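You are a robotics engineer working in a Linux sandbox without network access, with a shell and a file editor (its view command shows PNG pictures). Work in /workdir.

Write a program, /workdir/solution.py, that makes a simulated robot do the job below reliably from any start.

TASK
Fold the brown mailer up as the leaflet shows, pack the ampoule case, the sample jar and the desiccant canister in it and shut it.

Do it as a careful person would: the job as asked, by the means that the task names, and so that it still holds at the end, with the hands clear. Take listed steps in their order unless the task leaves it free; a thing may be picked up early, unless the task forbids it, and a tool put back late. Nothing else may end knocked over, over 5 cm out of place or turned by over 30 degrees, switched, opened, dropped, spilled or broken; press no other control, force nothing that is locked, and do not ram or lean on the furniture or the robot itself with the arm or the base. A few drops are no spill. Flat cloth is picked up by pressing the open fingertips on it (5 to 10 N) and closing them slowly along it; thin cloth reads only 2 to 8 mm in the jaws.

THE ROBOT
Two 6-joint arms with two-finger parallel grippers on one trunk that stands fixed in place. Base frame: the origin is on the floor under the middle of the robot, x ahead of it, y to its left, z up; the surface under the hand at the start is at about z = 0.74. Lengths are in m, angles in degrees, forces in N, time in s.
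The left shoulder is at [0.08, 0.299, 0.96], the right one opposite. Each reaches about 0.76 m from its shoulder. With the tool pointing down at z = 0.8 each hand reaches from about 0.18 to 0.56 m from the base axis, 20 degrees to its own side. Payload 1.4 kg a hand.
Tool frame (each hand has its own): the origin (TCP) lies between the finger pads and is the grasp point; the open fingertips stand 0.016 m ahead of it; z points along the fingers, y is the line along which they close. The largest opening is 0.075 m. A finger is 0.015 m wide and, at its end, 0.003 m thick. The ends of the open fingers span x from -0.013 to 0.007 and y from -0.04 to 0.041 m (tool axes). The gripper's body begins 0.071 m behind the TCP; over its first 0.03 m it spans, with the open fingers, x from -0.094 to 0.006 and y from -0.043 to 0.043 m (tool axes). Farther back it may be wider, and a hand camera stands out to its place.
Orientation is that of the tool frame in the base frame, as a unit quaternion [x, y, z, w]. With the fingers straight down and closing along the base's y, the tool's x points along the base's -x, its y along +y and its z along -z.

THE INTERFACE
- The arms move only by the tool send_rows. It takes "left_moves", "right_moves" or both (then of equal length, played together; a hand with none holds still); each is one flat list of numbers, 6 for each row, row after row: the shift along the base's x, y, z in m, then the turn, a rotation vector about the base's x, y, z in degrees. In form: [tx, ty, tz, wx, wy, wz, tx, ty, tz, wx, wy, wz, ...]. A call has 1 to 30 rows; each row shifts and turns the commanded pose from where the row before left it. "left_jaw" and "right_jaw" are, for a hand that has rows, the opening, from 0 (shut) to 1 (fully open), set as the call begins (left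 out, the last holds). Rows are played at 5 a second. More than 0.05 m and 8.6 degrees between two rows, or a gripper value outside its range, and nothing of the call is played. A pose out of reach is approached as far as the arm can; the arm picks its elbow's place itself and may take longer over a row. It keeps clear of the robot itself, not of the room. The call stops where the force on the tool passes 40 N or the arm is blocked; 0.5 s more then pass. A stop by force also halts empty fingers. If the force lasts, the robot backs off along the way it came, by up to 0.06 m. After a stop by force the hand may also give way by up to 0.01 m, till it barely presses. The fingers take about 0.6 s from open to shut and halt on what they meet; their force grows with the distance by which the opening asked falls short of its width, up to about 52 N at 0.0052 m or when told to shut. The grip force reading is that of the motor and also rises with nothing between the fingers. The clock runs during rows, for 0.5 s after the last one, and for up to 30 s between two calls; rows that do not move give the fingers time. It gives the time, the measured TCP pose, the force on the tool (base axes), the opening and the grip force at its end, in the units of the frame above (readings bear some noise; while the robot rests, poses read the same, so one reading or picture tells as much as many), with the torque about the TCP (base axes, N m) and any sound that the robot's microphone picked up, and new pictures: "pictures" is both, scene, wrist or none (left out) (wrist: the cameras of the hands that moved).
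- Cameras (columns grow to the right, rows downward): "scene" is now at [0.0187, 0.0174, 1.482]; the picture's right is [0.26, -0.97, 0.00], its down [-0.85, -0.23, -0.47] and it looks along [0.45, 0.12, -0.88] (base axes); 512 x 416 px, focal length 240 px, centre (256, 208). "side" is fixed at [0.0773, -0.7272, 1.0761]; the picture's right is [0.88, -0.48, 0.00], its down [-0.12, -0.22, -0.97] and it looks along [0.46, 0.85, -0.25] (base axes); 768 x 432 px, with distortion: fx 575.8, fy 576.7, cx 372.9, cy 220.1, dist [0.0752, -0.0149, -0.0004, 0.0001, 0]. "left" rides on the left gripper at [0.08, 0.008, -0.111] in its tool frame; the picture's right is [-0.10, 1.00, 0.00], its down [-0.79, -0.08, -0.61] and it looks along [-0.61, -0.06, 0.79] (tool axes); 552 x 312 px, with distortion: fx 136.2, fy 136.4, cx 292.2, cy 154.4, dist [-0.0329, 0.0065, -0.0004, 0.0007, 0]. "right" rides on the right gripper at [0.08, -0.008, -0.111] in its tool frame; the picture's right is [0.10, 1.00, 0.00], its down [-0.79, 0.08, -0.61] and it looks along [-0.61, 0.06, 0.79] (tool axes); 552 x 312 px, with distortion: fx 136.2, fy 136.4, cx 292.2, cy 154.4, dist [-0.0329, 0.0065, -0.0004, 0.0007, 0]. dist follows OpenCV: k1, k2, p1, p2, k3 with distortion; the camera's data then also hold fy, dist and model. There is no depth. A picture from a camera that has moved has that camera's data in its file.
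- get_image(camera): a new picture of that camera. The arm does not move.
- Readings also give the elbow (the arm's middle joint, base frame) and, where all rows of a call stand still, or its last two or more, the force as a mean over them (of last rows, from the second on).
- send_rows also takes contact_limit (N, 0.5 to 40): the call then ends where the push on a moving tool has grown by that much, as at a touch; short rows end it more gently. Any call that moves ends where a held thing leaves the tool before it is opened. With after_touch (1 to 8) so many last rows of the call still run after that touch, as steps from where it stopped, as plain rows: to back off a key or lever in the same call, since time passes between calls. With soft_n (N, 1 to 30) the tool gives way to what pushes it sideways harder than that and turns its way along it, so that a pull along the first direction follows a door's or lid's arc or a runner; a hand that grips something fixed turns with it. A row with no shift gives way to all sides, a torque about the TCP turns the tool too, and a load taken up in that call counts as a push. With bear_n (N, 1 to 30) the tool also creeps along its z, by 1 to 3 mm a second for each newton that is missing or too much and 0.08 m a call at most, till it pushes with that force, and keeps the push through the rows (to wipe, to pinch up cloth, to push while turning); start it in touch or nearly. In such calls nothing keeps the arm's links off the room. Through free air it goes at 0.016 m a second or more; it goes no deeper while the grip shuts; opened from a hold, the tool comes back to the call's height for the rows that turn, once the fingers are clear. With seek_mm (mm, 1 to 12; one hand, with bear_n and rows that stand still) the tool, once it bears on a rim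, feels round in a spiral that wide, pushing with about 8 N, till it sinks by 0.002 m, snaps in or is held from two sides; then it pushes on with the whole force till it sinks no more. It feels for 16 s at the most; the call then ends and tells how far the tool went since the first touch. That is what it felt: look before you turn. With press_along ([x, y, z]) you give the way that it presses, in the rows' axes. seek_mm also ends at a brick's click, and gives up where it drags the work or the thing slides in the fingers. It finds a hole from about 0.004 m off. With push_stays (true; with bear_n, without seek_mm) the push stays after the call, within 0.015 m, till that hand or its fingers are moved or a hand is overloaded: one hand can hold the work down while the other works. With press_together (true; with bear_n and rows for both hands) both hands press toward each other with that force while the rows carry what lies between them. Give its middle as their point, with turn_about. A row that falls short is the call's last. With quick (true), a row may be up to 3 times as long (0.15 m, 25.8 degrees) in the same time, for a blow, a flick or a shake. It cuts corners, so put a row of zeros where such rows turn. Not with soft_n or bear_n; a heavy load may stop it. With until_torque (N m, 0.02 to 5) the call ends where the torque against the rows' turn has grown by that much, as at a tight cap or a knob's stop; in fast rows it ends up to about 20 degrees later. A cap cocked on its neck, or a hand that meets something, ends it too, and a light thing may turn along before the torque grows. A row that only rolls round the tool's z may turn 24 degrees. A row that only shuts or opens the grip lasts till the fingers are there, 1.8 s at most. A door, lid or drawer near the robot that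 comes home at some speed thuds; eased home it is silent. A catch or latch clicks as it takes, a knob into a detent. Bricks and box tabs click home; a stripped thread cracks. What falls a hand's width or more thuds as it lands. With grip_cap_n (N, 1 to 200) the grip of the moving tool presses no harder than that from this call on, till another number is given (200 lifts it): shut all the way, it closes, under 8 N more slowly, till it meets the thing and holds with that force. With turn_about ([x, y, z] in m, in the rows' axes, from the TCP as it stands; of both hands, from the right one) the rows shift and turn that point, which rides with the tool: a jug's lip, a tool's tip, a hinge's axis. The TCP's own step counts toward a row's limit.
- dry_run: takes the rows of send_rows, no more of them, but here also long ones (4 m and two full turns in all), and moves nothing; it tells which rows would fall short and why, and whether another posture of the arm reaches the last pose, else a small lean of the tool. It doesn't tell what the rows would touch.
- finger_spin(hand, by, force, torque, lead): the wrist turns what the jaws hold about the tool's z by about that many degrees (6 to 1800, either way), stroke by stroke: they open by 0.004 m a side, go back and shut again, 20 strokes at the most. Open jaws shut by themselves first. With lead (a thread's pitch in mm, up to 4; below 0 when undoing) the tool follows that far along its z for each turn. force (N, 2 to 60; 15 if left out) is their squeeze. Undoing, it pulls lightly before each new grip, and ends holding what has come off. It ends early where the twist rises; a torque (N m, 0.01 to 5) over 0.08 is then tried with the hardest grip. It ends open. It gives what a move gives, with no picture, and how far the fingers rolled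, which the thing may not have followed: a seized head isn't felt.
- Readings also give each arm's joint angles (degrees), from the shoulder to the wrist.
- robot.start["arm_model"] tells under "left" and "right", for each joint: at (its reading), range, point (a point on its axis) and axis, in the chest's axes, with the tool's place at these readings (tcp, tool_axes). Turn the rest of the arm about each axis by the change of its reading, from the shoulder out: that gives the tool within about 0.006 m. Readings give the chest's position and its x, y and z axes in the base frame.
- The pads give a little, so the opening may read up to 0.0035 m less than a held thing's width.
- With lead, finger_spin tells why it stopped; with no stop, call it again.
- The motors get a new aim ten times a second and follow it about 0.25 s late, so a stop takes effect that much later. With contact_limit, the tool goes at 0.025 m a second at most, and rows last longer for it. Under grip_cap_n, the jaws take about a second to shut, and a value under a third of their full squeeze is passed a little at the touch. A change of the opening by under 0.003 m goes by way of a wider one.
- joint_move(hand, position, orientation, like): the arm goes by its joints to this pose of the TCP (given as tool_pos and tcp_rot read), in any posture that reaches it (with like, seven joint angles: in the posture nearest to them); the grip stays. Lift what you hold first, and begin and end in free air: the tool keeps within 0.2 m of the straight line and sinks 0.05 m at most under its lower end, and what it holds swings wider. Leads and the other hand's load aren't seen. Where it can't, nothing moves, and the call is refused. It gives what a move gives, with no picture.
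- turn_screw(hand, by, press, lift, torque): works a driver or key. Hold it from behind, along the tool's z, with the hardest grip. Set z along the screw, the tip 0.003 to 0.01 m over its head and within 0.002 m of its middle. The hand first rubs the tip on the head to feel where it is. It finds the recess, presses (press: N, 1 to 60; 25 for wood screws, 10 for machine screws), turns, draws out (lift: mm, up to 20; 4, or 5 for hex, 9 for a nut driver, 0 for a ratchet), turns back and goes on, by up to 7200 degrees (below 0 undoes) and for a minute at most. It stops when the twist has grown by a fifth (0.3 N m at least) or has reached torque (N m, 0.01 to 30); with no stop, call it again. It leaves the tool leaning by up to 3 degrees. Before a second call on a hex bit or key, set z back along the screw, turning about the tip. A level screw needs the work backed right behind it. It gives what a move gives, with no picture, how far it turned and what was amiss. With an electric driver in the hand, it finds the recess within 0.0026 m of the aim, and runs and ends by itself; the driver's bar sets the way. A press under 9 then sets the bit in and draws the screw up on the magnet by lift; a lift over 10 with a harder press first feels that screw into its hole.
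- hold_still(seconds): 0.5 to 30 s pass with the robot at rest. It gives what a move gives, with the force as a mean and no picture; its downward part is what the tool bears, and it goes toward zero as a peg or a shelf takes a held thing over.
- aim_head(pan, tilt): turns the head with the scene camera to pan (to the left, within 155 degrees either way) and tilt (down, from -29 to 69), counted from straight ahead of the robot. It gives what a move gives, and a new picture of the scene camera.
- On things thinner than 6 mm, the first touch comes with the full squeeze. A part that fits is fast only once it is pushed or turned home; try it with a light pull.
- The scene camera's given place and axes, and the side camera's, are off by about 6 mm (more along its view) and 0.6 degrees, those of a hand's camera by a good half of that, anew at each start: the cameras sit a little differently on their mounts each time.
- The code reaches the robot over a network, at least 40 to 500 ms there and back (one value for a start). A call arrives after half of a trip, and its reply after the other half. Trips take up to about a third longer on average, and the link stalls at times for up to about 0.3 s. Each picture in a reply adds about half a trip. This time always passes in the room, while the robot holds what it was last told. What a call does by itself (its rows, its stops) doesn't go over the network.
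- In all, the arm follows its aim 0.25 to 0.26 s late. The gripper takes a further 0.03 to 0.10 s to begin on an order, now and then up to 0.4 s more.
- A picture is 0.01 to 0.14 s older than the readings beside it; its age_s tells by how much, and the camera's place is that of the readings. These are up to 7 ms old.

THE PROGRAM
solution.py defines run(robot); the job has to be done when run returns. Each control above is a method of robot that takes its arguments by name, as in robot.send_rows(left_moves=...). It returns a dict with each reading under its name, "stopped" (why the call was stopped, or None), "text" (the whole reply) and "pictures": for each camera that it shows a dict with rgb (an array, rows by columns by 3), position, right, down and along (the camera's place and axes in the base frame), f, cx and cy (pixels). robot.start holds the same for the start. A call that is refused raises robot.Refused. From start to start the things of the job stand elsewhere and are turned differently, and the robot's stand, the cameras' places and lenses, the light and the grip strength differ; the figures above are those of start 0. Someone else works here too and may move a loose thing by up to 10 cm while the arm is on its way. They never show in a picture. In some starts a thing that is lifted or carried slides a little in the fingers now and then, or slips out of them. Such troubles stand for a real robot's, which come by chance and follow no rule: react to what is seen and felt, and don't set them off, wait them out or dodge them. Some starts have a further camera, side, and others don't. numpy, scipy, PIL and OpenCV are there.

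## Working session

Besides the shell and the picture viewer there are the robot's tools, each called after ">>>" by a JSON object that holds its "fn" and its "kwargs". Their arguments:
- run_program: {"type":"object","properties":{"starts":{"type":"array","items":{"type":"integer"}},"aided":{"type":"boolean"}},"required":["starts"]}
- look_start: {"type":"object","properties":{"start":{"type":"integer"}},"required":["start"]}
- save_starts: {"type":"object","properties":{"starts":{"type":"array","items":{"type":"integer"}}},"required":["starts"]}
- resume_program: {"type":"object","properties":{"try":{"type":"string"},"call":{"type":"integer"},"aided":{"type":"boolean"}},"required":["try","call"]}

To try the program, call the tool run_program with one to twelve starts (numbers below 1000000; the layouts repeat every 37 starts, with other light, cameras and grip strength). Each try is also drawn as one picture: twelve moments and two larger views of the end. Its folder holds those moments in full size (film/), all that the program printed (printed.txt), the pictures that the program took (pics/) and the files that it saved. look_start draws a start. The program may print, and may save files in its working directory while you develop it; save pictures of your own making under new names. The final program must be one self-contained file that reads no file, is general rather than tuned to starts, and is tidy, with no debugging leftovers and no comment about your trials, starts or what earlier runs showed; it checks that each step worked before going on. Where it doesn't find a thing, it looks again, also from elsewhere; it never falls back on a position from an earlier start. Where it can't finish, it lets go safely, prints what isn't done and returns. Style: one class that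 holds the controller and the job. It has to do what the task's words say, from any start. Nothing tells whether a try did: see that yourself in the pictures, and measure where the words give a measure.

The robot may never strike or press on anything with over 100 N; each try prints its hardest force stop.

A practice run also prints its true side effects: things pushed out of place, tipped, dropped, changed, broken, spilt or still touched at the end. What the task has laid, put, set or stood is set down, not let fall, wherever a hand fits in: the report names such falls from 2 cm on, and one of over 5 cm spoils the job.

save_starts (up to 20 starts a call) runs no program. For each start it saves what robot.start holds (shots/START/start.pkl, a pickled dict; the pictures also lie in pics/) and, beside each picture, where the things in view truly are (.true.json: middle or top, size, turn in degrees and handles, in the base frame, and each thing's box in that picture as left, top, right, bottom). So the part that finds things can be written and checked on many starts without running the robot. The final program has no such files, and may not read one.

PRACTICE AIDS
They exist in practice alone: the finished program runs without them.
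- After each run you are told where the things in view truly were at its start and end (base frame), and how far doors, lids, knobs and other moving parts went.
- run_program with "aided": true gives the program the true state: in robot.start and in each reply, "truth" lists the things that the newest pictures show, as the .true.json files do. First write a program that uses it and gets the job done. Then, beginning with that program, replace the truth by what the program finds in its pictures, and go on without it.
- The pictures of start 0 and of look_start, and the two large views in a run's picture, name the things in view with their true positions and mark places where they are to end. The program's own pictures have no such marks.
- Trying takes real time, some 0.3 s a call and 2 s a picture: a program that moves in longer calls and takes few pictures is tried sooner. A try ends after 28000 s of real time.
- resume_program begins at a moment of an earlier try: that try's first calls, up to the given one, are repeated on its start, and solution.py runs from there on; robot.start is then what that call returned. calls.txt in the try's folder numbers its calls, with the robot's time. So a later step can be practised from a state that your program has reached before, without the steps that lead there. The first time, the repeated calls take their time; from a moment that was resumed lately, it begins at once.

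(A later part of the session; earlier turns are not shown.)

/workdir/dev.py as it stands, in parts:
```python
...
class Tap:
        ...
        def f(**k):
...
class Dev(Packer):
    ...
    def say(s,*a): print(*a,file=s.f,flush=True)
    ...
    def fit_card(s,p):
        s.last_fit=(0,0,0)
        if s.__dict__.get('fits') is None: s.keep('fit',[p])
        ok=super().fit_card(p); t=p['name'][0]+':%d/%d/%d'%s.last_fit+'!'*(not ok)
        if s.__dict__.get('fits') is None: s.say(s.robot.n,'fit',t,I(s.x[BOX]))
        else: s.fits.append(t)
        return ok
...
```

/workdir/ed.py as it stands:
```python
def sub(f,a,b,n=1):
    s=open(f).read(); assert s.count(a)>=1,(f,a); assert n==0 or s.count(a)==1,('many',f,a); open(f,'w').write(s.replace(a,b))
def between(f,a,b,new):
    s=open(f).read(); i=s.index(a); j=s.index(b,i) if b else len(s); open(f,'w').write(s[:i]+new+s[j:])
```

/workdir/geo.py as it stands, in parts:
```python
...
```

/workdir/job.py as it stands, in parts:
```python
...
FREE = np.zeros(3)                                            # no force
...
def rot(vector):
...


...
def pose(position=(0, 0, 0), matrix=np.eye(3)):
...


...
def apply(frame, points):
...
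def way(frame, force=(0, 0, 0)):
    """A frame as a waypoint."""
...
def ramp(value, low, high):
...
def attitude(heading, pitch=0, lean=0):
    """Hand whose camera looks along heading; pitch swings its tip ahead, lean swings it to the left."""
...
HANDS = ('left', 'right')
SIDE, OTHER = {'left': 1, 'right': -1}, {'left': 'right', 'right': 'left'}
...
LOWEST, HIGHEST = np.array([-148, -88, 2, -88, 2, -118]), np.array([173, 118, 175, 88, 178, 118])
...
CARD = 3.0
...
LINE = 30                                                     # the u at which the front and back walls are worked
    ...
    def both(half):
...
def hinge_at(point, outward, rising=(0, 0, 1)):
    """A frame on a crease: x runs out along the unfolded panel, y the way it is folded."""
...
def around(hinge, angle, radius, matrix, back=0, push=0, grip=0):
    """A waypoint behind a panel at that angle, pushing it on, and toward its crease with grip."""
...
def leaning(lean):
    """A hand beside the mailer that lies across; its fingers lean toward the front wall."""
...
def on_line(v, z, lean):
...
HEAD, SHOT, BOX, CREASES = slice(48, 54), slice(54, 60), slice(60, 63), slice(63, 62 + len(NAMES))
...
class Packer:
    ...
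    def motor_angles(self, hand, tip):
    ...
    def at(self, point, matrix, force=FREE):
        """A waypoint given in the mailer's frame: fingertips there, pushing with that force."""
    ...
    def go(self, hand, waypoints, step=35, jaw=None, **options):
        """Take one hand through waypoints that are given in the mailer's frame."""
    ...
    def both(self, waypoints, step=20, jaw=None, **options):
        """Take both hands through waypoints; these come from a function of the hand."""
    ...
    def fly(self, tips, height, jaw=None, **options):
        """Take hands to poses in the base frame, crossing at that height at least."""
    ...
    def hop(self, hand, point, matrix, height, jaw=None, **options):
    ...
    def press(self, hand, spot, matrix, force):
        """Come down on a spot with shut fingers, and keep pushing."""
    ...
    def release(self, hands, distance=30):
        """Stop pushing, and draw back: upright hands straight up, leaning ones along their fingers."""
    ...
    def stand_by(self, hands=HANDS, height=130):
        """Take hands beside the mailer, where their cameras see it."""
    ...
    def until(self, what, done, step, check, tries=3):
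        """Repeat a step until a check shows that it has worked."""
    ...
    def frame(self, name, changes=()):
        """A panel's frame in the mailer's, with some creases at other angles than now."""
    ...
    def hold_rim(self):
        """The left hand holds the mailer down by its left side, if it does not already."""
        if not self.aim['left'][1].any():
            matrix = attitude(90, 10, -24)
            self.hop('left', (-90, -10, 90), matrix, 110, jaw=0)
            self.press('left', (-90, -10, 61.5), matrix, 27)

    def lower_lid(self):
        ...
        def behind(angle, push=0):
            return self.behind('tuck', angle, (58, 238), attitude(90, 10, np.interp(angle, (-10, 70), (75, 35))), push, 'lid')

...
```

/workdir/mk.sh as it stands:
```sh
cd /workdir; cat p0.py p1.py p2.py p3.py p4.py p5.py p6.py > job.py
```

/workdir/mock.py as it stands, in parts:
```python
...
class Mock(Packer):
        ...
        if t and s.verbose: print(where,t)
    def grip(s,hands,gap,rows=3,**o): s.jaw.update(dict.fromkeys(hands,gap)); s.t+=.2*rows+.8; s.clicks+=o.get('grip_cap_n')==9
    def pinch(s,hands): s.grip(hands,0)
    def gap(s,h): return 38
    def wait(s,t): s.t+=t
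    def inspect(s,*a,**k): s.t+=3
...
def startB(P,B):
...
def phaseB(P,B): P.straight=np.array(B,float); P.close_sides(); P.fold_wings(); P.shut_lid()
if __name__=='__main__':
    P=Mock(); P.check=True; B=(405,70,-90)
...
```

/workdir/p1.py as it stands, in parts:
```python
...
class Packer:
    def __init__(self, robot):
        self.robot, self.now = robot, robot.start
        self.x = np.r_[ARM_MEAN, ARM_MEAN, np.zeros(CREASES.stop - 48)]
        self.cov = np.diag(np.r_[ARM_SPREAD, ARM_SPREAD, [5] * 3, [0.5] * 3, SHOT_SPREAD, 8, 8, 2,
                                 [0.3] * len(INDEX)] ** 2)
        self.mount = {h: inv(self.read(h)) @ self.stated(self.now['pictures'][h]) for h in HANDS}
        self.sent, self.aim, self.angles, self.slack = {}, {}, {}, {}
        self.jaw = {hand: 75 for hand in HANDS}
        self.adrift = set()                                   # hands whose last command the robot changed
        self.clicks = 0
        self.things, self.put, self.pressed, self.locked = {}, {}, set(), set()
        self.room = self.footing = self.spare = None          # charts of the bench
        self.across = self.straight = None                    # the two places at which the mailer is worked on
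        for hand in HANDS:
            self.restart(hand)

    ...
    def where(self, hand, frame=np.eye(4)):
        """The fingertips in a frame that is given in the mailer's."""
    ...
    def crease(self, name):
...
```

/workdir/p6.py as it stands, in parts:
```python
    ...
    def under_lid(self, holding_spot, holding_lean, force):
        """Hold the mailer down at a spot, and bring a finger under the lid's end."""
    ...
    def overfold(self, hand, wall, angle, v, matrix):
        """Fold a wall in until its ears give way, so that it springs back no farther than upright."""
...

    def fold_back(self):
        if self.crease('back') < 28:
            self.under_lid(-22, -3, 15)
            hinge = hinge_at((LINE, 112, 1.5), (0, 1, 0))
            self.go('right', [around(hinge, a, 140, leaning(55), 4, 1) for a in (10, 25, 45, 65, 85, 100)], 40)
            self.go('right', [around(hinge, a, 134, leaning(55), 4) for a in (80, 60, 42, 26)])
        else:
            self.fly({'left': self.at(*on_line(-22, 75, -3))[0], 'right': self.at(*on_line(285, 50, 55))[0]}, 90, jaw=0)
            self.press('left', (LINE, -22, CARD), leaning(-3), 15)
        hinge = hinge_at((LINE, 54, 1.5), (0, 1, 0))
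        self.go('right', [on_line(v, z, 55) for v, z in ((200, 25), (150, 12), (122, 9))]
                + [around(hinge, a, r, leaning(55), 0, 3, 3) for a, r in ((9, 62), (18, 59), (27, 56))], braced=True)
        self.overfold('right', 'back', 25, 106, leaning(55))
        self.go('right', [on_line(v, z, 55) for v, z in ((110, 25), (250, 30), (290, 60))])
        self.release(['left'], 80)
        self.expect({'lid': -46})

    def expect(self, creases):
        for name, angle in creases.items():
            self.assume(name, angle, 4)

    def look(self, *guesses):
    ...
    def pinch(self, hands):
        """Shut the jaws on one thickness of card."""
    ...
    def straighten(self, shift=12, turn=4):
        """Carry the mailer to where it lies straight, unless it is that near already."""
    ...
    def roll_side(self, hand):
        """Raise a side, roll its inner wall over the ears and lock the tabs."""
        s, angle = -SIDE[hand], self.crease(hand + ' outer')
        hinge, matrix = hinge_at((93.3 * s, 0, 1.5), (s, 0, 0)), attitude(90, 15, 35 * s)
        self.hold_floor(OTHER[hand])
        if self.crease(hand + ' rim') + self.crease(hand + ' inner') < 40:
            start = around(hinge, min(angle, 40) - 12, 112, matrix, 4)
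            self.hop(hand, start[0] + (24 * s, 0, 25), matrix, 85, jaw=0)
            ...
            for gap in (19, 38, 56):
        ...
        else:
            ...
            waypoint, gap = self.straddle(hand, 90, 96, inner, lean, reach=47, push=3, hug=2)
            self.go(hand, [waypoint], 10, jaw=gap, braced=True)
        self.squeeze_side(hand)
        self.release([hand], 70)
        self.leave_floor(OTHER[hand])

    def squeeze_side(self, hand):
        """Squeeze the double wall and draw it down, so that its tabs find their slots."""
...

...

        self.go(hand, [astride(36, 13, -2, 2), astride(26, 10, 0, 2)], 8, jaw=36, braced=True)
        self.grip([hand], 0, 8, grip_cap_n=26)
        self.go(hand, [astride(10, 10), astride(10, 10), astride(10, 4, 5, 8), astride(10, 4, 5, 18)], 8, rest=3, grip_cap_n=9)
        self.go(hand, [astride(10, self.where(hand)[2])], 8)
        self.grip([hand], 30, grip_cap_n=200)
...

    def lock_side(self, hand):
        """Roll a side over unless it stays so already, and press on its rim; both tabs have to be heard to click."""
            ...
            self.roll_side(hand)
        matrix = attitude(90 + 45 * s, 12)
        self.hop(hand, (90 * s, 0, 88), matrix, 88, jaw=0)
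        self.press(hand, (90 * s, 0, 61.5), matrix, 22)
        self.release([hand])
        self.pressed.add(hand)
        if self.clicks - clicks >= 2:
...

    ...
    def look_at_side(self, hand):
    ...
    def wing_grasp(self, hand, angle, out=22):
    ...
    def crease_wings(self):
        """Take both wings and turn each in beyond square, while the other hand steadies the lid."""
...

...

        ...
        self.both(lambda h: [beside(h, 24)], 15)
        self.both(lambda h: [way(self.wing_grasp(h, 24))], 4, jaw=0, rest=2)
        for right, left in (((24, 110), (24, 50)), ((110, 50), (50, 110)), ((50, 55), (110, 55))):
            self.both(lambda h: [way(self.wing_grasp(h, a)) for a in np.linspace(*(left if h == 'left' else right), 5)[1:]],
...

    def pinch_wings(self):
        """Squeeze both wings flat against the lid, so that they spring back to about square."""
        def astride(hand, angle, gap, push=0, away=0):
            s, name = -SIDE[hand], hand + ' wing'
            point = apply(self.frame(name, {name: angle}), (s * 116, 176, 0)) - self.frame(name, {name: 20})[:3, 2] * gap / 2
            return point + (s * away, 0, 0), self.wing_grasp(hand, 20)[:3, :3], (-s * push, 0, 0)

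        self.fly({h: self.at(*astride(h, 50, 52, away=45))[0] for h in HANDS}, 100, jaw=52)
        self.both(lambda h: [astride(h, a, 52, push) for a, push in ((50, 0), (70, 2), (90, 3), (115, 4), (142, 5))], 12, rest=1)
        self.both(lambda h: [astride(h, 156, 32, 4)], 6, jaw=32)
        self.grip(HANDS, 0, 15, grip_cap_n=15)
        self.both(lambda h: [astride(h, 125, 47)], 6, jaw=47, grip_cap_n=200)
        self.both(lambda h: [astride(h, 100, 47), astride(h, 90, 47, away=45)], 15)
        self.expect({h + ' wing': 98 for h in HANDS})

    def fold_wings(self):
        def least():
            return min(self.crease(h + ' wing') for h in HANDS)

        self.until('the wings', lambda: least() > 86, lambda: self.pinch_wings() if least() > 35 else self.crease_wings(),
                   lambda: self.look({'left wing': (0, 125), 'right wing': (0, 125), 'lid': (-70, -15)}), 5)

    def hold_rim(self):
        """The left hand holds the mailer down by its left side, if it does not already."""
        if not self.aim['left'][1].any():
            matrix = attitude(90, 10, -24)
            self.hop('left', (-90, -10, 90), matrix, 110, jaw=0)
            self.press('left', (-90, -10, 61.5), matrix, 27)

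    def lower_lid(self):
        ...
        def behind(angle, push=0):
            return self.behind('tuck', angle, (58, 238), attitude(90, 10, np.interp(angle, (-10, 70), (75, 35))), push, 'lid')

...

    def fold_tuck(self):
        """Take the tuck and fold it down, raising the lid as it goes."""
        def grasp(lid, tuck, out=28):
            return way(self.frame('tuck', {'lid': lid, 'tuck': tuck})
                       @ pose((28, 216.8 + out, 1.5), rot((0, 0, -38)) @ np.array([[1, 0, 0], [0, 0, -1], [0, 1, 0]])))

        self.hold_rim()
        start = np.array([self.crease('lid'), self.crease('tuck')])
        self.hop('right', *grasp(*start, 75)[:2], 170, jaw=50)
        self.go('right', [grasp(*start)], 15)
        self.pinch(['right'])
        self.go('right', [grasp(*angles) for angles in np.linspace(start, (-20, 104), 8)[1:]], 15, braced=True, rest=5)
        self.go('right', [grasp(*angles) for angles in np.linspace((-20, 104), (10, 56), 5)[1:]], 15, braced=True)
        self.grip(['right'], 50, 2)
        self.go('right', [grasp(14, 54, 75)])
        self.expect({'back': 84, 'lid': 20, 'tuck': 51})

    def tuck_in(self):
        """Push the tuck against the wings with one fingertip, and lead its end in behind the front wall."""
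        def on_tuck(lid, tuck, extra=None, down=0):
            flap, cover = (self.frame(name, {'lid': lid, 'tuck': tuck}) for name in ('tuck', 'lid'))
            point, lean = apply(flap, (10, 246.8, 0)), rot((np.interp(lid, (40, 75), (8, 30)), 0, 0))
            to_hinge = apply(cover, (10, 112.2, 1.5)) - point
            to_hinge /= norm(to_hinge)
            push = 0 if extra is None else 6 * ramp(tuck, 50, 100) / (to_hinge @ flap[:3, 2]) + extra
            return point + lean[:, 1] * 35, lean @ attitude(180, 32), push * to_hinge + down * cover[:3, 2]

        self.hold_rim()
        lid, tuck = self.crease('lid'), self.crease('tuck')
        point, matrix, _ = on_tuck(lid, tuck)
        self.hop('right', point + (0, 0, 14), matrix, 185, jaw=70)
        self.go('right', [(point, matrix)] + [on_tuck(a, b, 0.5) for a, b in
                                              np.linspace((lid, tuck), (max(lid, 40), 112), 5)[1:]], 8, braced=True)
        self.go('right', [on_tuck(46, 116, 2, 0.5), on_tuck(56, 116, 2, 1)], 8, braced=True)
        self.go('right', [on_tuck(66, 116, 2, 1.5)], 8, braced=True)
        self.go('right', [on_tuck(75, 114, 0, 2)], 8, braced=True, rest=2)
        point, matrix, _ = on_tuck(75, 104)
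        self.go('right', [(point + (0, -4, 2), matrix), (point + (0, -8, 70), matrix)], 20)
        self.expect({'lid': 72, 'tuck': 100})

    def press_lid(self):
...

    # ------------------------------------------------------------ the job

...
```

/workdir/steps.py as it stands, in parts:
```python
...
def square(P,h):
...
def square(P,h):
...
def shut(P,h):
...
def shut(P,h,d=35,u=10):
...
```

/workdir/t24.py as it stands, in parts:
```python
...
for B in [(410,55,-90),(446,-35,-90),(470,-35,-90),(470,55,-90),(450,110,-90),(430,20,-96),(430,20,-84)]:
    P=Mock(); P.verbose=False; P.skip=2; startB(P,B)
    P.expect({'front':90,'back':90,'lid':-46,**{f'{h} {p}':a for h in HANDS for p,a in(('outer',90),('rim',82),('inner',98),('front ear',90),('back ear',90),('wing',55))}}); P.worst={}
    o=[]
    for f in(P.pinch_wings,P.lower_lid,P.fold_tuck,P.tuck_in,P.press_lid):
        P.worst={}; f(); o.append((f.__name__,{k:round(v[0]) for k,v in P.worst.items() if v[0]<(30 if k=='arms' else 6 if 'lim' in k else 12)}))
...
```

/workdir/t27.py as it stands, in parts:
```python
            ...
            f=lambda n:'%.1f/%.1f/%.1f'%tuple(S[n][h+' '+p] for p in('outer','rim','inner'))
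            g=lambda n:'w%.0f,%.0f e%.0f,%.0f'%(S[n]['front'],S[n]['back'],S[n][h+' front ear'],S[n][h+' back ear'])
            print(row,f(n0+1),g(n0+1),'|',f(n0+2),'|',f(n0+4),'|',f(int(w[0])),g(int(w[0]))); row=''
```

```bash
cd /workdir; cp p6.py old/p6_069.py; cat > e5.py <<'EOF'
from ed import *
between('p6.py',"    def fold_back(self):","    def expect(",'''    def fold_back(self):
        """Crease the lid, so that a finger gets in under it; lift the back wall by it, and then fold that from behind."""
        if self.crease('back') < 28:
            self.under_lid(-22, -3, 15)
            lid, back = (hinge_at((LINE, v, 1.5), (0, 1, 0)) for v in (112, 54))
            self.go('right', [around(lid, a, 140, leaning(55), 4, 1) for a in (10, 25, 45, 65, 85, 100)], 40)
            self.go('right', [around(lid, a, 134, leaning(55), 4) for a in (80, 60, 42, 26)] + [on_line(200, 25, 55)])
            self.go('right', [on_line(168, 18, 55)] + [around(back, a, 106, leaning(55), 0, 2) for a in (22, 35, 50, 62, 72)]
                    + [around(back, a, 106, leaning(55)) for a in (55, 38, 22)], 25, braced=True)
        else:
            self.fly({'left': self.at(*on_line(-22, 75, -3))[0], 'right': self.at(*on_line(285, 50, 55))[0]}, 90, jaw=0)
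            self.press('left', (LINE, -22, CARD), leaning(-3), 15)
            self.go('right', [on_line(200, 25, 55)])
        self.go('right', [on_line(v, z, 55) for v, z in ((145, 15), (110, 13), (100, 17))])
        self.overfold('right', 'back', 25, 106, leaning(55))
        self.go('right', [on_line(v, z, 55) for v, z in ((110, 25), (250, 30), (290, 60))])
        self.release(['left'], 80)
        self.expect({'lid': -46})

''')
sub('p6.py',"""            self.go(hand, [waypoint], 10, jaw=gap, braced=True)
        self.squeeze_side(hand)""","""            self.go(hand, [waypoint], 10, jaw=gap, braced=True)
            self.wait(5)
        self.squeeze_side(hand)""")
between('p6.py',"        self.go(hand, [astride(36, 13, -2, 2)","        self.go(hand, [astride(10, self.where",'''        height = 11
        self.go(hand, [astride(36, 14, -2, 2), astride(26, height, 0, 1)], 8, jaw=36, braced=True)
        for _ in range(2):
            miss = 11 - self.where(hand)[2]
            if abs(miss) > 2.5:
                height += miss
                self.go(hand, [astride(26, height, 0, 1)], 8, braced=True)
        for force in (26, 36):
            self.grip([hand], 0, 7, grip_cap_n=force)
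            if self.gap(hand) < 10.5:
                break
        self.grip([hand], 0, 4, grip_cap_n=11)
        self.go(hand, [astride(10, 10), astride(10, 4, 3, 10), astride(10, 4, 3, 21)], 8, rest=4)
''')
between('p6.py',"        matrix = attitude(90 + 45 * s, 12)\n        self.hop(hand, (90","        self.pressed.add",'''        if self.clicks - clicks < 2:
            matrix = attitude(90 + 45 * s, 12)
            self.hop(hand, (90 * s, 0, 88), matrix, 88, jaw=0)
            self.press(hand, (90 * s, 0, 61.5), matrix, 22)
            self.release([hand])
''')
sub('p6.py',"4, jaw=0, rest=2)\n","4, jaw=0)\n        self.pinch(HANDS)\n")
between('p6.py',"    def pinch_wings(self):","    def hold_rim(",'''    def pinch_wings(self):
        """Squeeze both wings flat against the lid, so that they spring back to about square."""
        def astride(hand, angle, gap, push=0, away=0):
            s, name, slant = -SIDE[hand], hand + ' wing', self.wing_grasp(hand, 12)[:3, :3]
            point = apply(self.frame(name, {name: angle}), (s * 111, 176, 0)) - s * slant[:, 1] * gap / 2
            return point + (s * away, 0, 0), slant @ rot((0, -15, 0)), (-s * push, 0, 0)

        self.fly({h: self.at(*astride(h, 50, 43, away=45))[0] for h in HANDS}, 100, jaw=43)
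        self.both(lambda h: [astride(h, a, 43, push) for a, push in ((50, 0), (70, 2), (90, 3), (110, 3.5), (130, 3.5))], 12)
        self.both(lambda h: [astride(h, 150, 26, 3)], 5, jaw=26)
        self.grip(HANDS, 0, 15, grip_cap_n=15)
        self.pinched = all(3 < self.gap(hand) < 18 for hand in HANDS)
        self.both(lambda h: [astride(h, 125, 43)], 6, jaw=43, grip_cap_n=200)
        self.both(lambda h: [astride(h, 100, 43), astride(h, 90, 43, away=45)], 15)
        self.expect({h + ' wing': 98 for h in HANDS})

    def fold_wings(self):
        def least():
            return min(self.crease(h + ' wing') for h in HANDS)

        def step():
            self.straighten(24, 8)
            self.pinch_wings() if least() > 35 else self.crease_wings()

        self.until('the wings', lambda: self.pinched and least() > 82, step,
                   lambda: self.look({'left wing': (0, 104), 'right wing': (0, 104), 'lid': (-70, -15)}), 6)

''')
between('p6.py',"    def fold_tuck(self):","    # ------------------------------------------------------------ the job",'''    def fold_tuck(self):
        """Take the tuck and fold it down, raising the lid as it goes."""
        def grasp(lid, tuck, out=28):
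            return way(self.frame('tuck', {'lid': lid, 'tuck': tuck})
                       @ pose((28, 216.8 + out, 1.5), rot((0, 0, -38)) @ np.array([[1, 0, 0], [0, 0, -1], [0, 1, 0]])))

        self.hold_rim()
        start = np.array([self.crease('lid'), min(self.crease('tuck'), 78 - self.crease('lid'))])
        self.hop('right', *grasp(*start, 75)[:2], 170, jaw=50 + (self.crease('tuck') - start[1]).clip(0, 25))
        self.go('right', [grasp(*start)], 15)
        self.pinch(['right'])
        self.creased = True
        self.go('right', [grasp(*angles) for angles in np.linspace(start, (-20, 104), 8)[1:]], 15, braced=True, rest=5)
        self.go('right', [grasp(*angles) for angles in np.linspace((-20, 104), (10, 56), 5)[1:]], 15, braced=True)
        self.grip(['right'], 50, 2)
        self.go('right', [grasp(14, 54, 75)])
        self.expect({'back': 84, 'lid': 20, 'tuck': 51})

    def tuck_in(self):
        """Push the tuck against the wings, lead its end in behind the front wall and press the lid shut."""
        def rolled(lean):
            return rot((lean, 0, 0)) @ attitude(180, 32)

        def on_tuck(lid, tuck, lean, gap, force=0, down=0):
            flap, cover = (self.frame(name, {'lid': lid, 'tuck': tuck}) for name in ('tuck', 'lid'))
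            point = apply(flap, (5, 251.8, 0))
            to_hinge = apply(cover, (5, 112.2, 1.5)) - point
            push = force * ramp(tuck, 45, 100) * to_hinge / (to_hinge @ flap[:3, 2])
            return point + rot((lean, 0, 0))[:, 1] * gap / 2, rolled(lean), push + down * cover[:3, 2]

        def on_lid(lid, lean, gap, push):
            cover = self.frame('lid', {'lid': lid})
            return apply(cover, (5, 181.8, 0)) - rot((lean, 0, 0))[:, 1] * gap / 2, rolled(lean), push * cover[:3, 2]

        lid, tuck = self.crease('lid'), self.crease('tuck')
        point, matrix, _ = on_tuck(lid, tuck, 8, 56)
        self.hop('right', point + (0, 0, 14), matrix, 185, jaw=56)
        self.go('right', [(point, matrix)] + [on_tuck(a, b, 8, 56, 6) for a, b in np.linspace((lid, tuck), (36, 112), 5)[1:]],
                8, braced=True)
        self.go('right', [on_tuck(40, 112, 8, 44, 6)], 6, jaw=44, braced=True)
        self.grip(['right'], 29, 10, grip_cap_n=8)
        gap = self.gap('right') + 8
        self.go('right', [on_tuck(42, 114, 10, gap, 5.5)], 6, jaw=gap, grip_cap_n=200, braced=True)
        self.go('right', [on_tuck(54, 114, 20, gap, 5.5, 1), on_tuck(65, 114, 28, gap, 5.5, 1.5)], 8, braced=True)
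        self.go('right', [on_tuck(73, 114, 28, gap, 5, 2)], 8, braced=True)
        self.go('right', [on_lid(76, 18, gap, 3.5), on_lid(81, 6, gap, 4)], 8, braced=True)
        self.go('right', [on_lid(87, -3, gap, 5), on_lid(87, -3, gap, 9)], 6, braced=True, rest=20)
        self.release(['right'], 70)
        self.release(['left'])
        self.expect({'back': 86, 'lid': 95, 'tuck': 82})

    def look_at_lid(self, *guesses):
        """Look at the mailer, with the left hand going on holding it if it does."""
        self.stand_by([hand for hand in HANDS if not self.aim[hand][1].any()], 190)
        self.inspect(*guesses)

    def shut_lid(self):
        def step():
            self.fold_tuck()
            self.look_at_lid({'lid': (14, 28), 'tuck': (45, 62)})
            self.tuck_in()

        def check():
            self.look_at_lid({'lid': (5, 75), 'tuck': (35, 75) if self.creased else (-10, 20)},
                             {'lid': (84, 97), 'tuck': (80, 92)})

        self.straighten(28, 9)
        self.until('creasing the lid', lambda: self.crease('lid') > 10, self.lower_lid,
                   lambda: self.look_at_lid({'lid': (-70, 70)}))
        self.until('shutting the lid', lambda: self.crease('lid') > 84 and self.crease('tuck') > 70, step, check, 5)

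''')
sub('p1.py',"        self.clicks = 0\n","        self.clicks, self.pinched, self.creased = 0, False, False   # tabs heard; wings squeezed; tuck folded\n")
EOF
python e5.py; sh mk.sh; sed -i 's/P.tuck_in,P.press_lid/P.tuck_in/; s/P.skip=2;/P.skip=2; P.check=False;/' t24.py; sed -i "s/def gap(s,h): return 38/def gap(s,h): return 9 if s.jaw[h]==0 else 36/; s/o.get('grip_cap_n')==9/2*(o.get('grip_cap_n')==11)/" mock.py; time python t24.py
```

```text
(410, 55, -90) [('pinch_wings', {'llim': -6, 'rlim': 2}), ('lower_lid', {'llim': 6, 'rlim': 5})]
(446, -35, -90) [('pinch_wings', {'rlim': 5}), ('lower_lid', {'rreach': 7}), ('fold_tuck', {'rlim': 4})]
(470, -35, -90) [('lower_lid', {'rreach': -16})]
(470, 55, -90) [('lower_lid', {'rreach': -3}), ('tuck_in', {'rreach': -8})]
(450, 110, -90) [('pinch_wings', {'llim': -26, 'ltable': 6}), ('lower_lid', {'llim': -2, 'rreach': 5}), ('tuck_in', {'rreach': -21})]
(430, 20, -96) [('pinch_wings', {'llim': 4, 'rlim': -1}), ('lower_lid', {'rlim': 3})]
(430, 20, -84) [('pinch_wings', {'llim': -1}), ('lower_lid', {'rreach': -3})]
real	0m25.346s
user	0m24.730s
sys	0m0.259s
```

```bash
cd /workdir; cat > t28.py <<'EOF'
from mock import *
P=Mock(); startB(P,(430,20,-90))
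Bs=[(x,y,w) for x in (410,440,470) for y in(-45,10,60,115) for w in(-96,-90,-84)]
def test(tau,psi,B,h,lid=-46):
    P.x[BOX]=B; P.expect({'back':90,'lid':lid}); s=-SIDE[h]; name=h+' wing'; sl=P.wing_grasp(h,tau)[:3,:3]; m=99; J=None
    for a,gap,away in((50,43,45),(90,43,0),(150,26,-10)):
        p=apply(P.frame(name,{name:a}),(s*111,176,0))-s*sl[:,1]*gap/2+(s*away,0,0)
        q,r=P.motor_angles(h,P.at(p,sl@rot((0,-psi,0)))[0]); d=np.minimum(q-LOWEST,HIGHEST-q)
        if min(d.min(),r)<m: m=min(d.min(),r); J=d.argmin()+1 if d.min()<r else 0
    return m,J
for tau in (8,12,16,20):
  for psi in (-5,0,5,10,15,20):
    R=[(test(tau,psi,B,h),B,h) for B in Bs for h in HANDS]; m=np.array([r[0][0] for r in R])
    print(tau,psi,'bad<4:',(m<4).sum(),'min %.0f'%m.min(),np.bincount([r[0][1] for r in R if r[0][0]<4],minlength=7),min(R)[1:])
EOF
python t28.py
```

```text
8 -5 bad<4: 34 min -112 [27  0  0  0  7  0  0] ((470, 115, -96), 'left')
8 0 bad<4: 33 min -107 [16  0  0  0 10  7  0] ((470, 115, -96), 'left')
8 5 bad<4: 36 min -103 [ 9  0  0  0 10 17  0] ((470, 115, -96), 'left')
8 10 bad<4: 37 min -99 [ 1  0  0  0 30  6  0] ((470, 115, -96), 'left')
8 15 bad<4: 63 min -92 [ 0  0  0  0 63  0  0] ((410, 115, -96), 'left')
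8 20 bad<4: 71 min -65 [ 0  0  0  0 71  0  0] ((410, 115, -96), 'left')
12 -5 bad<4: 24 min -94 [18  0  0  0  6  0  0] ((470, 115, -96), 'left')
12 0 bad<4: 16 min -87 [10  0  0  0  6  0  0] ((470, 115, -96), 'left')
12 5 bad<4: 22 min -82 [ 6  0  0  0  4 12  0] ((470, 115, -96), 'left')
12 10 bad<4: 21 min -82 [ 3  0  0  0  3 15  0] ((470, 115, -96), 'left')
12 15 bad<4: 38 min -90 [ 0  0  0  0 36  2  0] ((440, 115, -96), 'left')
12 20 bad<4: 67 min -65 [ 0  0  0  0 67  0  0] ((410, 115, -96), 'left')
16 -5 bad<4: 14 min -74 [10  0  0  0  4  0  0] ((470, 115, -96), 'left')
16 0 bad<4: 9 min -63 [6 0 0 0 3 0 0] ((470, 115, -96), 'left')
16 5 bad<4: 4 min -51 [3 0 0 0 1 0 0] ((470, 115, -96), 'left')
16 10 bad<4: 11 min -36 [1 0 0 0 2 8 0] ((470, 115, -96), 'left')
16 15 bad<4: 14 min -33 [0 0 0 0 6 8 0] ((410, 115, -96), 'left')
16 20 bad<4: 50 min -42 [ 0  0  0  0 50  0  0] ((410, 115, -96), 'left')
20 -5 bad<4: 8 min -53 [7 0 0 0 1 0 0] ((470, 115, -96), 'left')
20 0 bad<4: 4 min -38 [3 0 0 0 1 0 0] ((470, 115, -96), 'left')
20 5 bad<4: 2 min -18 [1 0 0 0 1 0 0] ((470, 115, -96), 'left')
20 10 bad<4: 0 min 5 [0 0 0 0 0 0 0] ((470, 115, -96), 'left')
20 15 bad<4: 3 min 2 [0 0 0 0 0 3 0] ((410, 115, -96), 'left')
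20 20 bad<4: 24 min -4 [ 0  0  0  0 22  2  0] ((410, -45, -84), 'left')
```

```bash
cd /workdir; cat > e6.py <<'EOF'
from ed import *
sub('p6.py',"self.wing_grasp(hand, 12)","self.wing_grasp(hand, 20)")
sub('p6.py',"rot((0, -15, 0))","rot((0, -10, 0))")
between('p6.py',"        self.fly({h: self.at(*astride(h, 50, 43","        self.grip(HANDS, 0, 15",'''        self.fly({h: self.at(*astride(h, 50, 46, away=45))[0] for h in HANDS}, 100, jaw=46)
        self.both(lambda h: [astride(h, a, 46, push) for a, push in ((50, 0), (70, 2), (90, 3), (105, 3.5), (122, 3.5))], 12)
        for angle, gap, push in ((140, 36, 4), (155, 24, 3)):
            self.both(lambda h: [astride(h, angle, gap, push)], 5, jaw=gap)
''')
EOF
python e6.py; sh mk.sh; cat t15.py; grep -h PLACES runs/06[46]_*/out.txt; grep -h "== stage [5678]" -B1 runs/066_start{3,23,0}/out.txt | cut -c1-50
```

```text
from dev import *
for run in sys.argv[1:]:
    D=pickle.load(open(run+'/data.pkl','rb'))
    d=[d for d in D if d['kind']=='inspect' and len(d['pics'])==3][0]
    P,pics=revive(d); t=time.process_time()
    P.map_bench(pics); P.choose_places()
    arms = [P.spheres(hand, on_table(P.across) @ pose(*on_line(v, 30, lean)))[:-12] for hand, v, lean in (('left', -130, -52), ('right', 300, 55))]
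    print(run,I(P.x[BOX]),P.across,P.straight,[round(P.elbow_room(a)) for a in arms],'%.1fs'%(time.process_time()-t))
PLACES [408 100 180] [422  55 -90]
PLACES [444 -20 172] [446 -35 -90]
PLACES [444 180 180] [422  55 -90]
PLACES [444 -20 172] [446 -35 -90]
PLACES [372  80 180] [422  55 -90]
PLACES [408 100 180] [422  55 -90]
PLACES [396 120 180] [422  55 -90]
PLACES [432 -40 164] [446 -35 -90]
PLACES [444 180 180] [422  55 -90]
PLACES [444 -20 164] [446 -35 -90]
PLACES [372  80 180] [422  55 -90]
PLACES [408 100 180] [422  55 -90]
119 SEE 422,53,-90 err -12,1,0 s:279/296/323 l:176
== stage 5 call 119 t=342
--
279 SEE 437,56,-90 err -13,1,0 Lout=88(90) Lrim=86
== stage 6 call 279 t=704
--
316 SEE 437,57,-90 err -13,2,0 s:300/345/383 l:141
== stage 7 call 316 t=788
--
341 SEE 455,34,-91 err -12,1,0 Lwin=109(98) Rwin=1
== stage 8 call 341 t=863
--
112 SEE 442,-31,-90 err -2,3,0 s:290/296/327 l:203
== stage 5 call 112 t=319
--
330 SEE 455,-32,-90 err -2,4,1 Lout=88(90) Lrim=90
== stage 6 call 330 t=841
--
398 SEE 456,-32,-90 err -1,4,1 s:320/357/384 l:218
== stage 7 call 398 t=984
--
415 SEE 469,-30,-91 err -1,3,0 Lwin=124(99) Rwin=1
== stage 8 call 415 t=1037
--
97 SEE 424,60,-90 err 4,3,0 s:259/277/337 l:160/18
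== stage 5 call 97 t=289
--
252 SEE 436,52,-93 err 5,2,0 Lout=88(90) Lrim=87(8
== stage 6 call 252 t=621
--
289 SEE 436,53,-92 err 5,3,1 s:290/319/374 l:138/1
== stage 7 call 289 t=700
--
314 SEE 446,52,-93 err 4,2,0 Lwin=103(99) Rwin=125
== stage 8 call 314 t=772
```

```bash
cd /workdir; cat > t29.py <<'EOF'
from mock import *
import inspect,textwrap
def variant(name,*subs):
    src=textwrap.dedent(inspect.getsource(getattr(Packer,name)))
    for a,b in subs: assert a in src,a; src=src.replace(a,b)
    d={}; exec(src,vars(job),d); return d[name]
P=Mock(); P.verbose=False; P.skip=3; startB(P,(430,20,-90))
Bs=[(415,55,-90),(446,-40,-94),(475,-35,-86),(470,55,-90),(455,110,-90),(430,20,-96),(440,20,-84)]
def run(f,state):
    out=[]
    for B in Bs:
        P.x[BOX]=B; P.expect({'front':90,'back':90,'lid':-46,'tuck':0,**{f'{h} {p}':a for h in HANDS for p,a in(('outer',90),('rim',82),('inner',98),('front ear',90),('back ear',90),('wing',99))},**state})
        P.aim['left']=(P.aim['left'][0],FREE); P.stand_by(); P.hold_rim(); P.worst={}; f(P); w={k:v[0] for k,v in P.worst.items()}
        out.append('%d/%d/%d'%(w['rreach'],w['rlim'],min(w['cmd'],w['rplate'])))
    return ' '.join(out)
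if __name__=='__main__':
  for pitch in (10,20,28):
    for v in (238,226): print('lower',pitch,v,run(variant('lower_lid',('attitude(90, 10,',f'attitude(90, {pitch},'),('(58, 238)',f'(58, {v})')),{}))
  for pitch in (32,40,48): print('tuck',pitch,run(variant('tuck_in',('attitude(180, 32)',f'attitude(180, {pitch})')),{'back':84,'lid':20,'tuck':51}))
  for st in ({'lid':50},{'lid':56,'tuck':50,'back':85}): print('fold',run(variant('fold_tuck'),st))
EOF
time python t29.py
```

```text
lower 10 238 49/21/60 31/16/80 -50/13/124 -2/20/109 2/24/94 69/21/62 -12/15/96
lower 10 226 58/21/70 41/16/91 -40/13/135 5/20/120 9/25/105 78/21/72 -3/15/106
lower 20 238 84/29/35 79/23/56 8/19/99 31/29/85 32/27/70 103/30/38 35/22/70
lower 20 226 93/30/45 89/23/67 17/19/111 40/29/96 41/27/81 103/30/48 44/22/81
lower 28 238 99/36/16 103/30/39 40/25/83 55/31/69 47/28/53 104/34/21 64/29/52
lower 28 226 99/36/27 103/30/51 50/25/94 64/31/80 47/28/65 104/36/32 73/29/64
tuck 32 42/17/72 64/17/70 28/15/70 3/11/73 -6/12/75 55/18/72 32/15/71
tuck 40 60/18/109 67/17/114 41/15/114 23/12/112 9/6/106 66/19/110 49/16/112
tuck 48 62/19/116 68/18/118 53/16/123 34/13/114 13/7/109 68/19/113 54/16/122
fold 82/9/77 89/3/88 79/9/122 53/16/118 32/16/109 87/7/79 73/8/100
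fold 80/12/35 85/2/54 79/3/64 53/16/65 29/15/61 85/12/45 73/6/55
real	1m17.047s
user	1m16.135s
sys	0m0.141s
```

```bash
cd /workdir; python - <<'EOF'
from ed import *
sub('p6.py',"attitude(90, 10, np.interp","attitude(90, 20, np.interp")
sub('p6.py',"attitude(180, 32)","attitude(180, 39)")
EOF
sh mk.sh; cat > exp.py <<'EOF'
from dev import *
class Exp(Dev):
    only=None
class Back(Dev):
    only=[3]
class Lid(Dev):
    def work(s):
        s.pinched=s.creased=False; s.look(); s.straight=s.x[BOX].copy(); s.fold_wings(); s.shut_lid()
class Lock(Dev):
    def work(s):
        s.look(); s.straight=s.x[BOX].copy()
        for h in HANDS[::-1]: s.until('lock',lambda:h in s.locked,lambda:s.lock_side(h),lambda:s.look_at_side(h),1)
    def grip(s,hands,*a,**k): super().grip(hands,*a,**k); s.say('   ff',s.now[hands[0]+'_finger_force'])
RESUME=[('runs/066_start32/st58.pkl',Back),('runs/066_start0/st289.pkl',Lid),('runs/066_start12/st201.pkl',Lock)]
EOF
```

```text
(no output)
```

>>> {"fn": "resume_program", "kwargs": {"try": "066_start12", "call": 201, "aided": true}}

```text
start 12: the program ran to its end; ended at 591 s after 45 calls; force stops 0; side effects: none; picture: runs/070_start12/film.png
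truly, at the start (base frame, m): brown mailer middle [0.525, -0.029, 0.741], turned 143.0 degrees; ampoule case middle [0.301, -0.314, 0.749], turned 127.0 degrees; brown mailer inside top [0.522, -0.032, 0.743], turned 143.0 degrees; sample jar middle [0.588, 0.229, 0.752], turned -6.0 degrees; desiccant canister middle [0.645, 0.071, 0.748], turned 145.0 degrees; brown mailer right inner wall middle [0.376, 0.084, 0.741], turned to -0.0 degrees (shut 90.0, open 0.0); brown mailer right wall top middle [0.402, 0.065, 0.741], turned to -0.0 degrees (shut 90.0, open 0.0); brown mailer right lid wing middle [0.343, -0.098, 0.741], turned to 0.0 degrees (shut 90.0, open 0.0); brown mailer right outer wall middle [0.427, 0.045, 0.741], turned to -0.0 degrees (shut 90.0, open 0.0); brown mailer right back ear middle [0.385, -0.025, 0.741], turned to 0.0 degrees (shut 90.0, open 0.0); brown mailer tuck flap middle [0.378, -0.222, 0.741], turned to -0.0 degrees (shut 90.0, open 0.0); brown mailer lid middle [0.425, -0.16, 0.741], turned to -0.0 degrees (shut 90.0, open 0.0); brown mailer right front ear middle [0.484, 0.105, 0.741], turned to -0.0 degrees (shut 90.0, open 0.0); brown mailer back wall middle [0.474, -0.095, 0.741], turned to -0.0 degrees (shut 90.0, open 0.0); brown mailer left lid wing middle [0.507, -0.223, 0.741], turned to 0.0 degrees (shut 90.0, open 0.0); brown mailer front wall middle [0.575, 0.037, 0.741], turned to 0.0 degrees (shut 90.0, open 0.0)
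truly, at the end (base frame, m): brown mailer middle [0.452, -0.041, 0.741], turned -93.0 degrees; ampoule case middle [0.322, -0.485, 0.749], turned 145.0 degrees; brown mailer inside top [0.456, -0.042, 0.743], turned -93.0 degrees; sample jar middle [0.588, 0.229, 0.752], turned -6.0 degrees; desiccant canister middle [0.628, 0.171, 0.748], turned -174.0 degrees; brown mailer left wall top middle [0.457, 0.049, 0.8], turned to 81.8 degrees (shut 90.0, open 0.0); brown mailer right wall top middle [0.448, -0.131, 0.8], turned to 83.1 degrees (shut 90.0, open 0.0); brown mailer right lid wing middle [0.54, -0.149, 0.836], turned to 0.0 degrees (shut 90.0, open 0.0); brown mailer left lid wing middle [0.55, 0.057, 0.836], turned to -0.0 degrees (shut 90.0, open 0.0); brown mailer left outer wall middle [0.457, 0.052, 0.771], turned to 89.6 degrees (shut 90.0, open 0.0); brown mailer left inner wall middle [0.457, 0.045, 0.772], turned to 97.4 degrees (shut 90.0, open 0.0); brown mailer left front ear middle [0.426, 0.05, 0.769], turned to 89.5 degrees (shut 90.0, open 0.0); brown mailer right outer wall middle [0.448, -0.135, 0.771], turned to 89.5 degrees (shut 90.0, open 0.0); brown mailer left back ear middle [0.487, 0.047, 0.769], turned to 89.5 degrees (shut 90.0, open 0.0); brown mailer right inner wall middle [0.448, -0.128, 0.772], turned to 96.2 degrees (shut 90.0, open 0.0); brown mailer right back ear middle [0.478, -0.133, 0.769], turned to 89.5 degrees (shut 90.0, open 0.0)
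truly, parts that move: brown mailer right inner wall turns from 90 (shut) to 0 (open) degrees: -0 at the start, -0 to 110.5 on the way, 96.2 at the end; brown mailer right wall top turns from 90 (shut) to 0 (open) degrees: -0 at the start, -0 to 98.3 on the way, 83.1 at the end; brown mailer right lid wing turns from 90 (shut) to 0 (open) degrees: 0 at the start, 0 to 0 on the way, 0 at the end; brown mailer right outer wall turns from 90 (shut) to 0 (open) degrees: -0 at the start, -0 to 90.4 on the way, 89.5 at the end; brown mailer right back ear turns from 90 (shut) to 0 (open) degrees: 0 at the start, 0 to 90.1 on the way, 89.5 at the end; brown mailer tuck flap turns from 90 (shut) to 0 (open) degrees: -0 at the start, -0 to -0 on the way, -0 at the end; brown mailer lid turns from 90 (shut) to 0 (open) degrees: -0 at the start, -45.4 to -0 on the way, -45.4 at the end; brown mailer right front ear turns from 90 (shut) to 0 (open) degrees: -0 at the start, -0 to 90 on the way, 89.5 at the end
```

```bash
cd /workdir; cat runs/070_start12/out.txt | sed 's/M=.*//' | cut -c1-130 | grep -v "fly\|stand_by"
```

```text
RESYNC left 1,0,2
202 SEE 446,-37,-93 err -5,4,0 s:281/299/323 l:208/224/352 r:138/170/300 1.6s 
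-- lock call 202 t=484 cpu=2
204 hold_floor L -44,0,8 e-2,0,-5 F0,-1,1 
205 hold_floor L -41,1,4 e1,1,-2 F-1,-1,-13 
207 roll_side R 97,0,98 e-4,0,0 F0,-1,2 Rbe=89 Rfe=89 Rinn=5 Rout=85 Rrim=6
208 roll_side R 100,2,93 e-5,2,2 F0,0,0 g19 Rbe=90 Rfe=90 Rout=90
209 roll_side R 107,1,85 e-5,1,0 F0,0,0 g38 Rrim=5
210 roll_side R 112,0,82 e-4,0,1 F0,0,0 g56 Rrim=6
211 roll_side R 68,-2,45 e-1,-2,-3 F-1,0,-2 g56 back=89 Rinn=10 Rrim=87
212 roll_side R 70,-2,28 e0,-2,0 F-1,1,-3 g50 Rfe=89 Rinn=28 Rout=88 Rrim=98
214 roll_side R 76,-2,20 e0,-2,1 F0,1,-4 g36 Rbe=89 Rinn=48 Rout=89
216 squeeze_side R 78,0,13 e-4,0,2 F1,1,-2 g36 Lout=25 Rinn=52 
217 squeeze_side grip 8.8 Rbe=90 Rfe=90 Rinn=110 Rout=90 Rrim=70 
   ff 26.4
218 squeeze_side grip 9.0 
   ff 12.6
219    heard: click, click
219 squeeze_side R 91,-1,2 e1,-1,-2 F3,0,-21 g9 Rinn=97 Rrim=83 
220 squeeze_side R 89,-1,4 e-1,-1,2 F0,1,-2 g9 
221 squeeze_side grip 30.0 Rinn=96
   ff 0.0
223 leave_floor L -45,-5,89 e-3,-1,-6 F-1,-1,1 
224 SEE 448,-36,-93 err -3,6,0 Rout=89(90) Rrim=84(83) Rinn=92(96) s:315/328/349 l:298/323/418 r:116/135/312 3.3s 
-- lock call 224 t=537 cpu=6
226 hold_floor R 41,0,13 e-1,0,0 F0,0,0 
227 hold_floor R 40,0,6 e-2,0,0 F0,0,-15 
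229 roll_side L -101,1,96 e-1,1,-1 F1,0,0 Linn=5 Lout=83 Lrim=6
230 roll_side L -104,1,89 e0,1,-2 F1,0,0 g19 Linn=4 Lout=89 Lrim=5
231 roll_side L -110,0,84 e2,0,-1 F1,0,-1 g38 
232 roll_side L -115,0,78 e2,0,-3 F1,0,0 g56 Linn=5 Lout=90 Lrim=6
233 roll_side L -69,-3,40 e-1,-3,-8 F1,-1,-1 g56 Lbe=90 Linn=9 Lrim=93
234 roll_side L -71,-2,25 e0,-2,-2 F0,0,-2 g50 Linn=27 Lrim=100
236 roll_side L -77,-1,17 e0,-1,-2 F-1,0,-1 g38 Lfe=90 Linn=45 Lrim=99
238 squeeze_side L -80,1,13 e2,1,2 F0,0,-1 g36 Linn=52
239 squeeze_side grip 9.3 Linn=110 Lrim=70
   ff 20.7
240 squeeze_side grip 9.2 
   ff 11.8
241    heard: click, click
241 squeeze_side L -91,0,1 e-1,0,-3 F-3,0,-21 g9 Linn=99 Lrim=82
242 squeeze_side L -90,0,4 e0,0,3 F1,1,-2 g9 
243 squeeze_side grip 30.0 Linn=97
   ff 0.1
245 leave_floor R 41,-4,94 e-1,0,-1 F0,1,-1 
246 SEE 449,-37,-93 err -3,4,0 Lout=87(90) Lrim=43(82) Linn=55(97) s:317/339/358 l:204/218/399 r:153/195/335 3.4s 
END call 246 t=590 cpu=10 
```

>>> {"fn": "resume_program", "kwargs": {"try": "066_start0", "call": 289, "aided": true}}

```text
start 0: the program ran to its end; ended at 968 s after 109 calls; force stops 1, the hardest at 40 N; side effects: ampoule case was let fall 4 cm into its place; picture: runs/071_start0/film.png
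truly, at the start (base frame, m): brown mailer middle [0.449, 0.107, 0.742], turned -72.0 degrees; ampoule case middle [0.337, -0.204, 0.749], turned 98.0 degrees; brown mailer inside top [0.453, 0.108, 0.743], turned -72.0 degrees; sample jar middle [0.33, 0.352, 0.752], turned -32.0 degrees; desiccant canister middle [0.508, 0.336, 0.748], turned 88.0 degrees; brown mailer right front ear middle [0.407, -0.026, 0.741], turned to -0.0 degrees (shut 90.0, open 0.0); brown mailer front wall middle [0.371, 0.082, 0.741], turned to 0.0 degrees (shut 90.0, open 0.0); brown mailer left inner wall middle [0.391, 0.285, 0.742], turned to 0.0 degrees (shut 90.0, open 0.0); brown mailer left wall top middle [0.401, 0.254, 0.742], turned to -0.0 degrees (shut 90.0, open 0.0); brown mailer left front ear middle [0.336, 0.19, 0.741], turned to -0.0 degrees (shut 90.0, open 0.0); brown mailer right outer wall middle [0.487, -0.009, 0.742], turned to 0.0 degrees (shut 90.0, open 0.0); brown mailer left outer wall middle [0.411, 0.224, 0.742], turned to -0.0 degrees (shut 90.0, open 0.0); brown mailer right wall top middle [0.497, -0.04, 0.742], turned to 0.0 degrees (shut 90.0, open 0.0); brown mailer right inner wall middle [0.507, -0.07, 0.742], turned to 0.0 degrees (shut 90.0, open 0.0); brown mailer left back ear middle [0.492, 0.241, 0.742], turned to 0.0 degrees (shut 90.0, open 0.0); brown mailer right back ear middle [0.562, 0.025, 0.742], turned to 0.0 degrees (shut 90.0, open 0.0)
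truly, at the end (base frame, m): brown mailer middle [0.392, 0.04, 0.741], turned -95.0 degrees; ampoule case middle [0.409, -0.072, 0.749], turned -5.0 degrees; brown mailer inside top [0.396, 0.04, 0.743], turned -95.0 degrees; sample jar middle [0.375, 0.018, 0.755], turned -49.0 degrees; desiccant canister middle [0.35, -0.003, 0.751], turned 70.0 degrees; brown mailer tuck flap middle [0.407, 0.039, 0.915], turned to 54.5 degrees (shut 90.0, open 0.0); brown mailer left lid wing middle [0.424, 0.116, 0.849], turned to 99.7 degrees (shut 90.0, open 0.0); brown mailer right lid wing middle [0.409, -0.041, 0.849], turned to 98.2 degrees (shut 90.0, open 0.0); brown mailer lid middle [0.437, 0.036, 0.851], turned to 6.7 degrees (shut 90.0, open 0.0); brown mailer left wall top middle [0.4, 0.13, 0.8], turned to 81.5 degrees (shut 90.0, open 0.0); brown mailer right wall top middle [0.384, -0.05, 0.8], turned to 85.8 degrees (shut 90.0, open 0.0); brown mailer left back ear middle [0.43, 0.127, 0.769], turned to 89.5 degrees (shut 90.0, open 0.0); brown mailer left inner wall middle [0.4, 0.126, 0.772], turned to 97.7 degrees (shut 90.0, open 0.0); brown mailer left outer wall middle [0.401, 0.133, 0.771], turned to 89.6 degrees (shut 90.0, open 0.0); brown mailer back wall middle [0.445, 0.035, 0.771], turned to 91.3 degrees (shut 90.0, open 0.0); brown mailer right inner wall middle [0.384, -0.046, 0.772], turned to 93.5 degrees (shut 90.0, open 0.0)
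truly, parts that move: brown mailer right front ear turns from 90 (shut) to 0 (open) degrees: -0 at the start, -0 to -0 on the way, -0 at the end; brown mailer front wall turns from 90 (shut) to 0 (open) degrees: 0 at the start, 0 to 90.2 on the way, 90.2 at the end; brown mailer left inner wall turns from 90 (shut) to 0 (open) degrees: 0 at the start, 0 to 98.5 on the way, 97.7 at the end; brown mailer left wall top turns from 90 (shut) to 0 (open) degrees: -0 at the start, -0 to 81.5 on the way, 81.5 at the end; brown mailer left front ear turns from 90 (shut) to 0 (open) degrees: -0 at the start, -0 to -0 on the way, -0 at the end; brown mailer right outer wall turns from 90 (shut) to 0 (open) degrees: 0 at the start, 0 to 89.5 on the way, 89.5 at the end; brown mailer left outer wall turns from 90 (shut) to 0 (open) degrees: -0 at the start, -0 to 90.5 on the way, 89.6 at the end; brown mailer right wall top turns from 90 (shut) to 0 (open) degrees: 0 at the start, 0 to 85.8 on the way, 85.8 at the end
Setback with shutting the lid: stopped in row 5 (left hand): the force on the tool passed its limit at 40 N (the readings are from after the stop); the commanded pose is now the measured one
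Setback with shutting the lid: the left hand fell short of its aim
```

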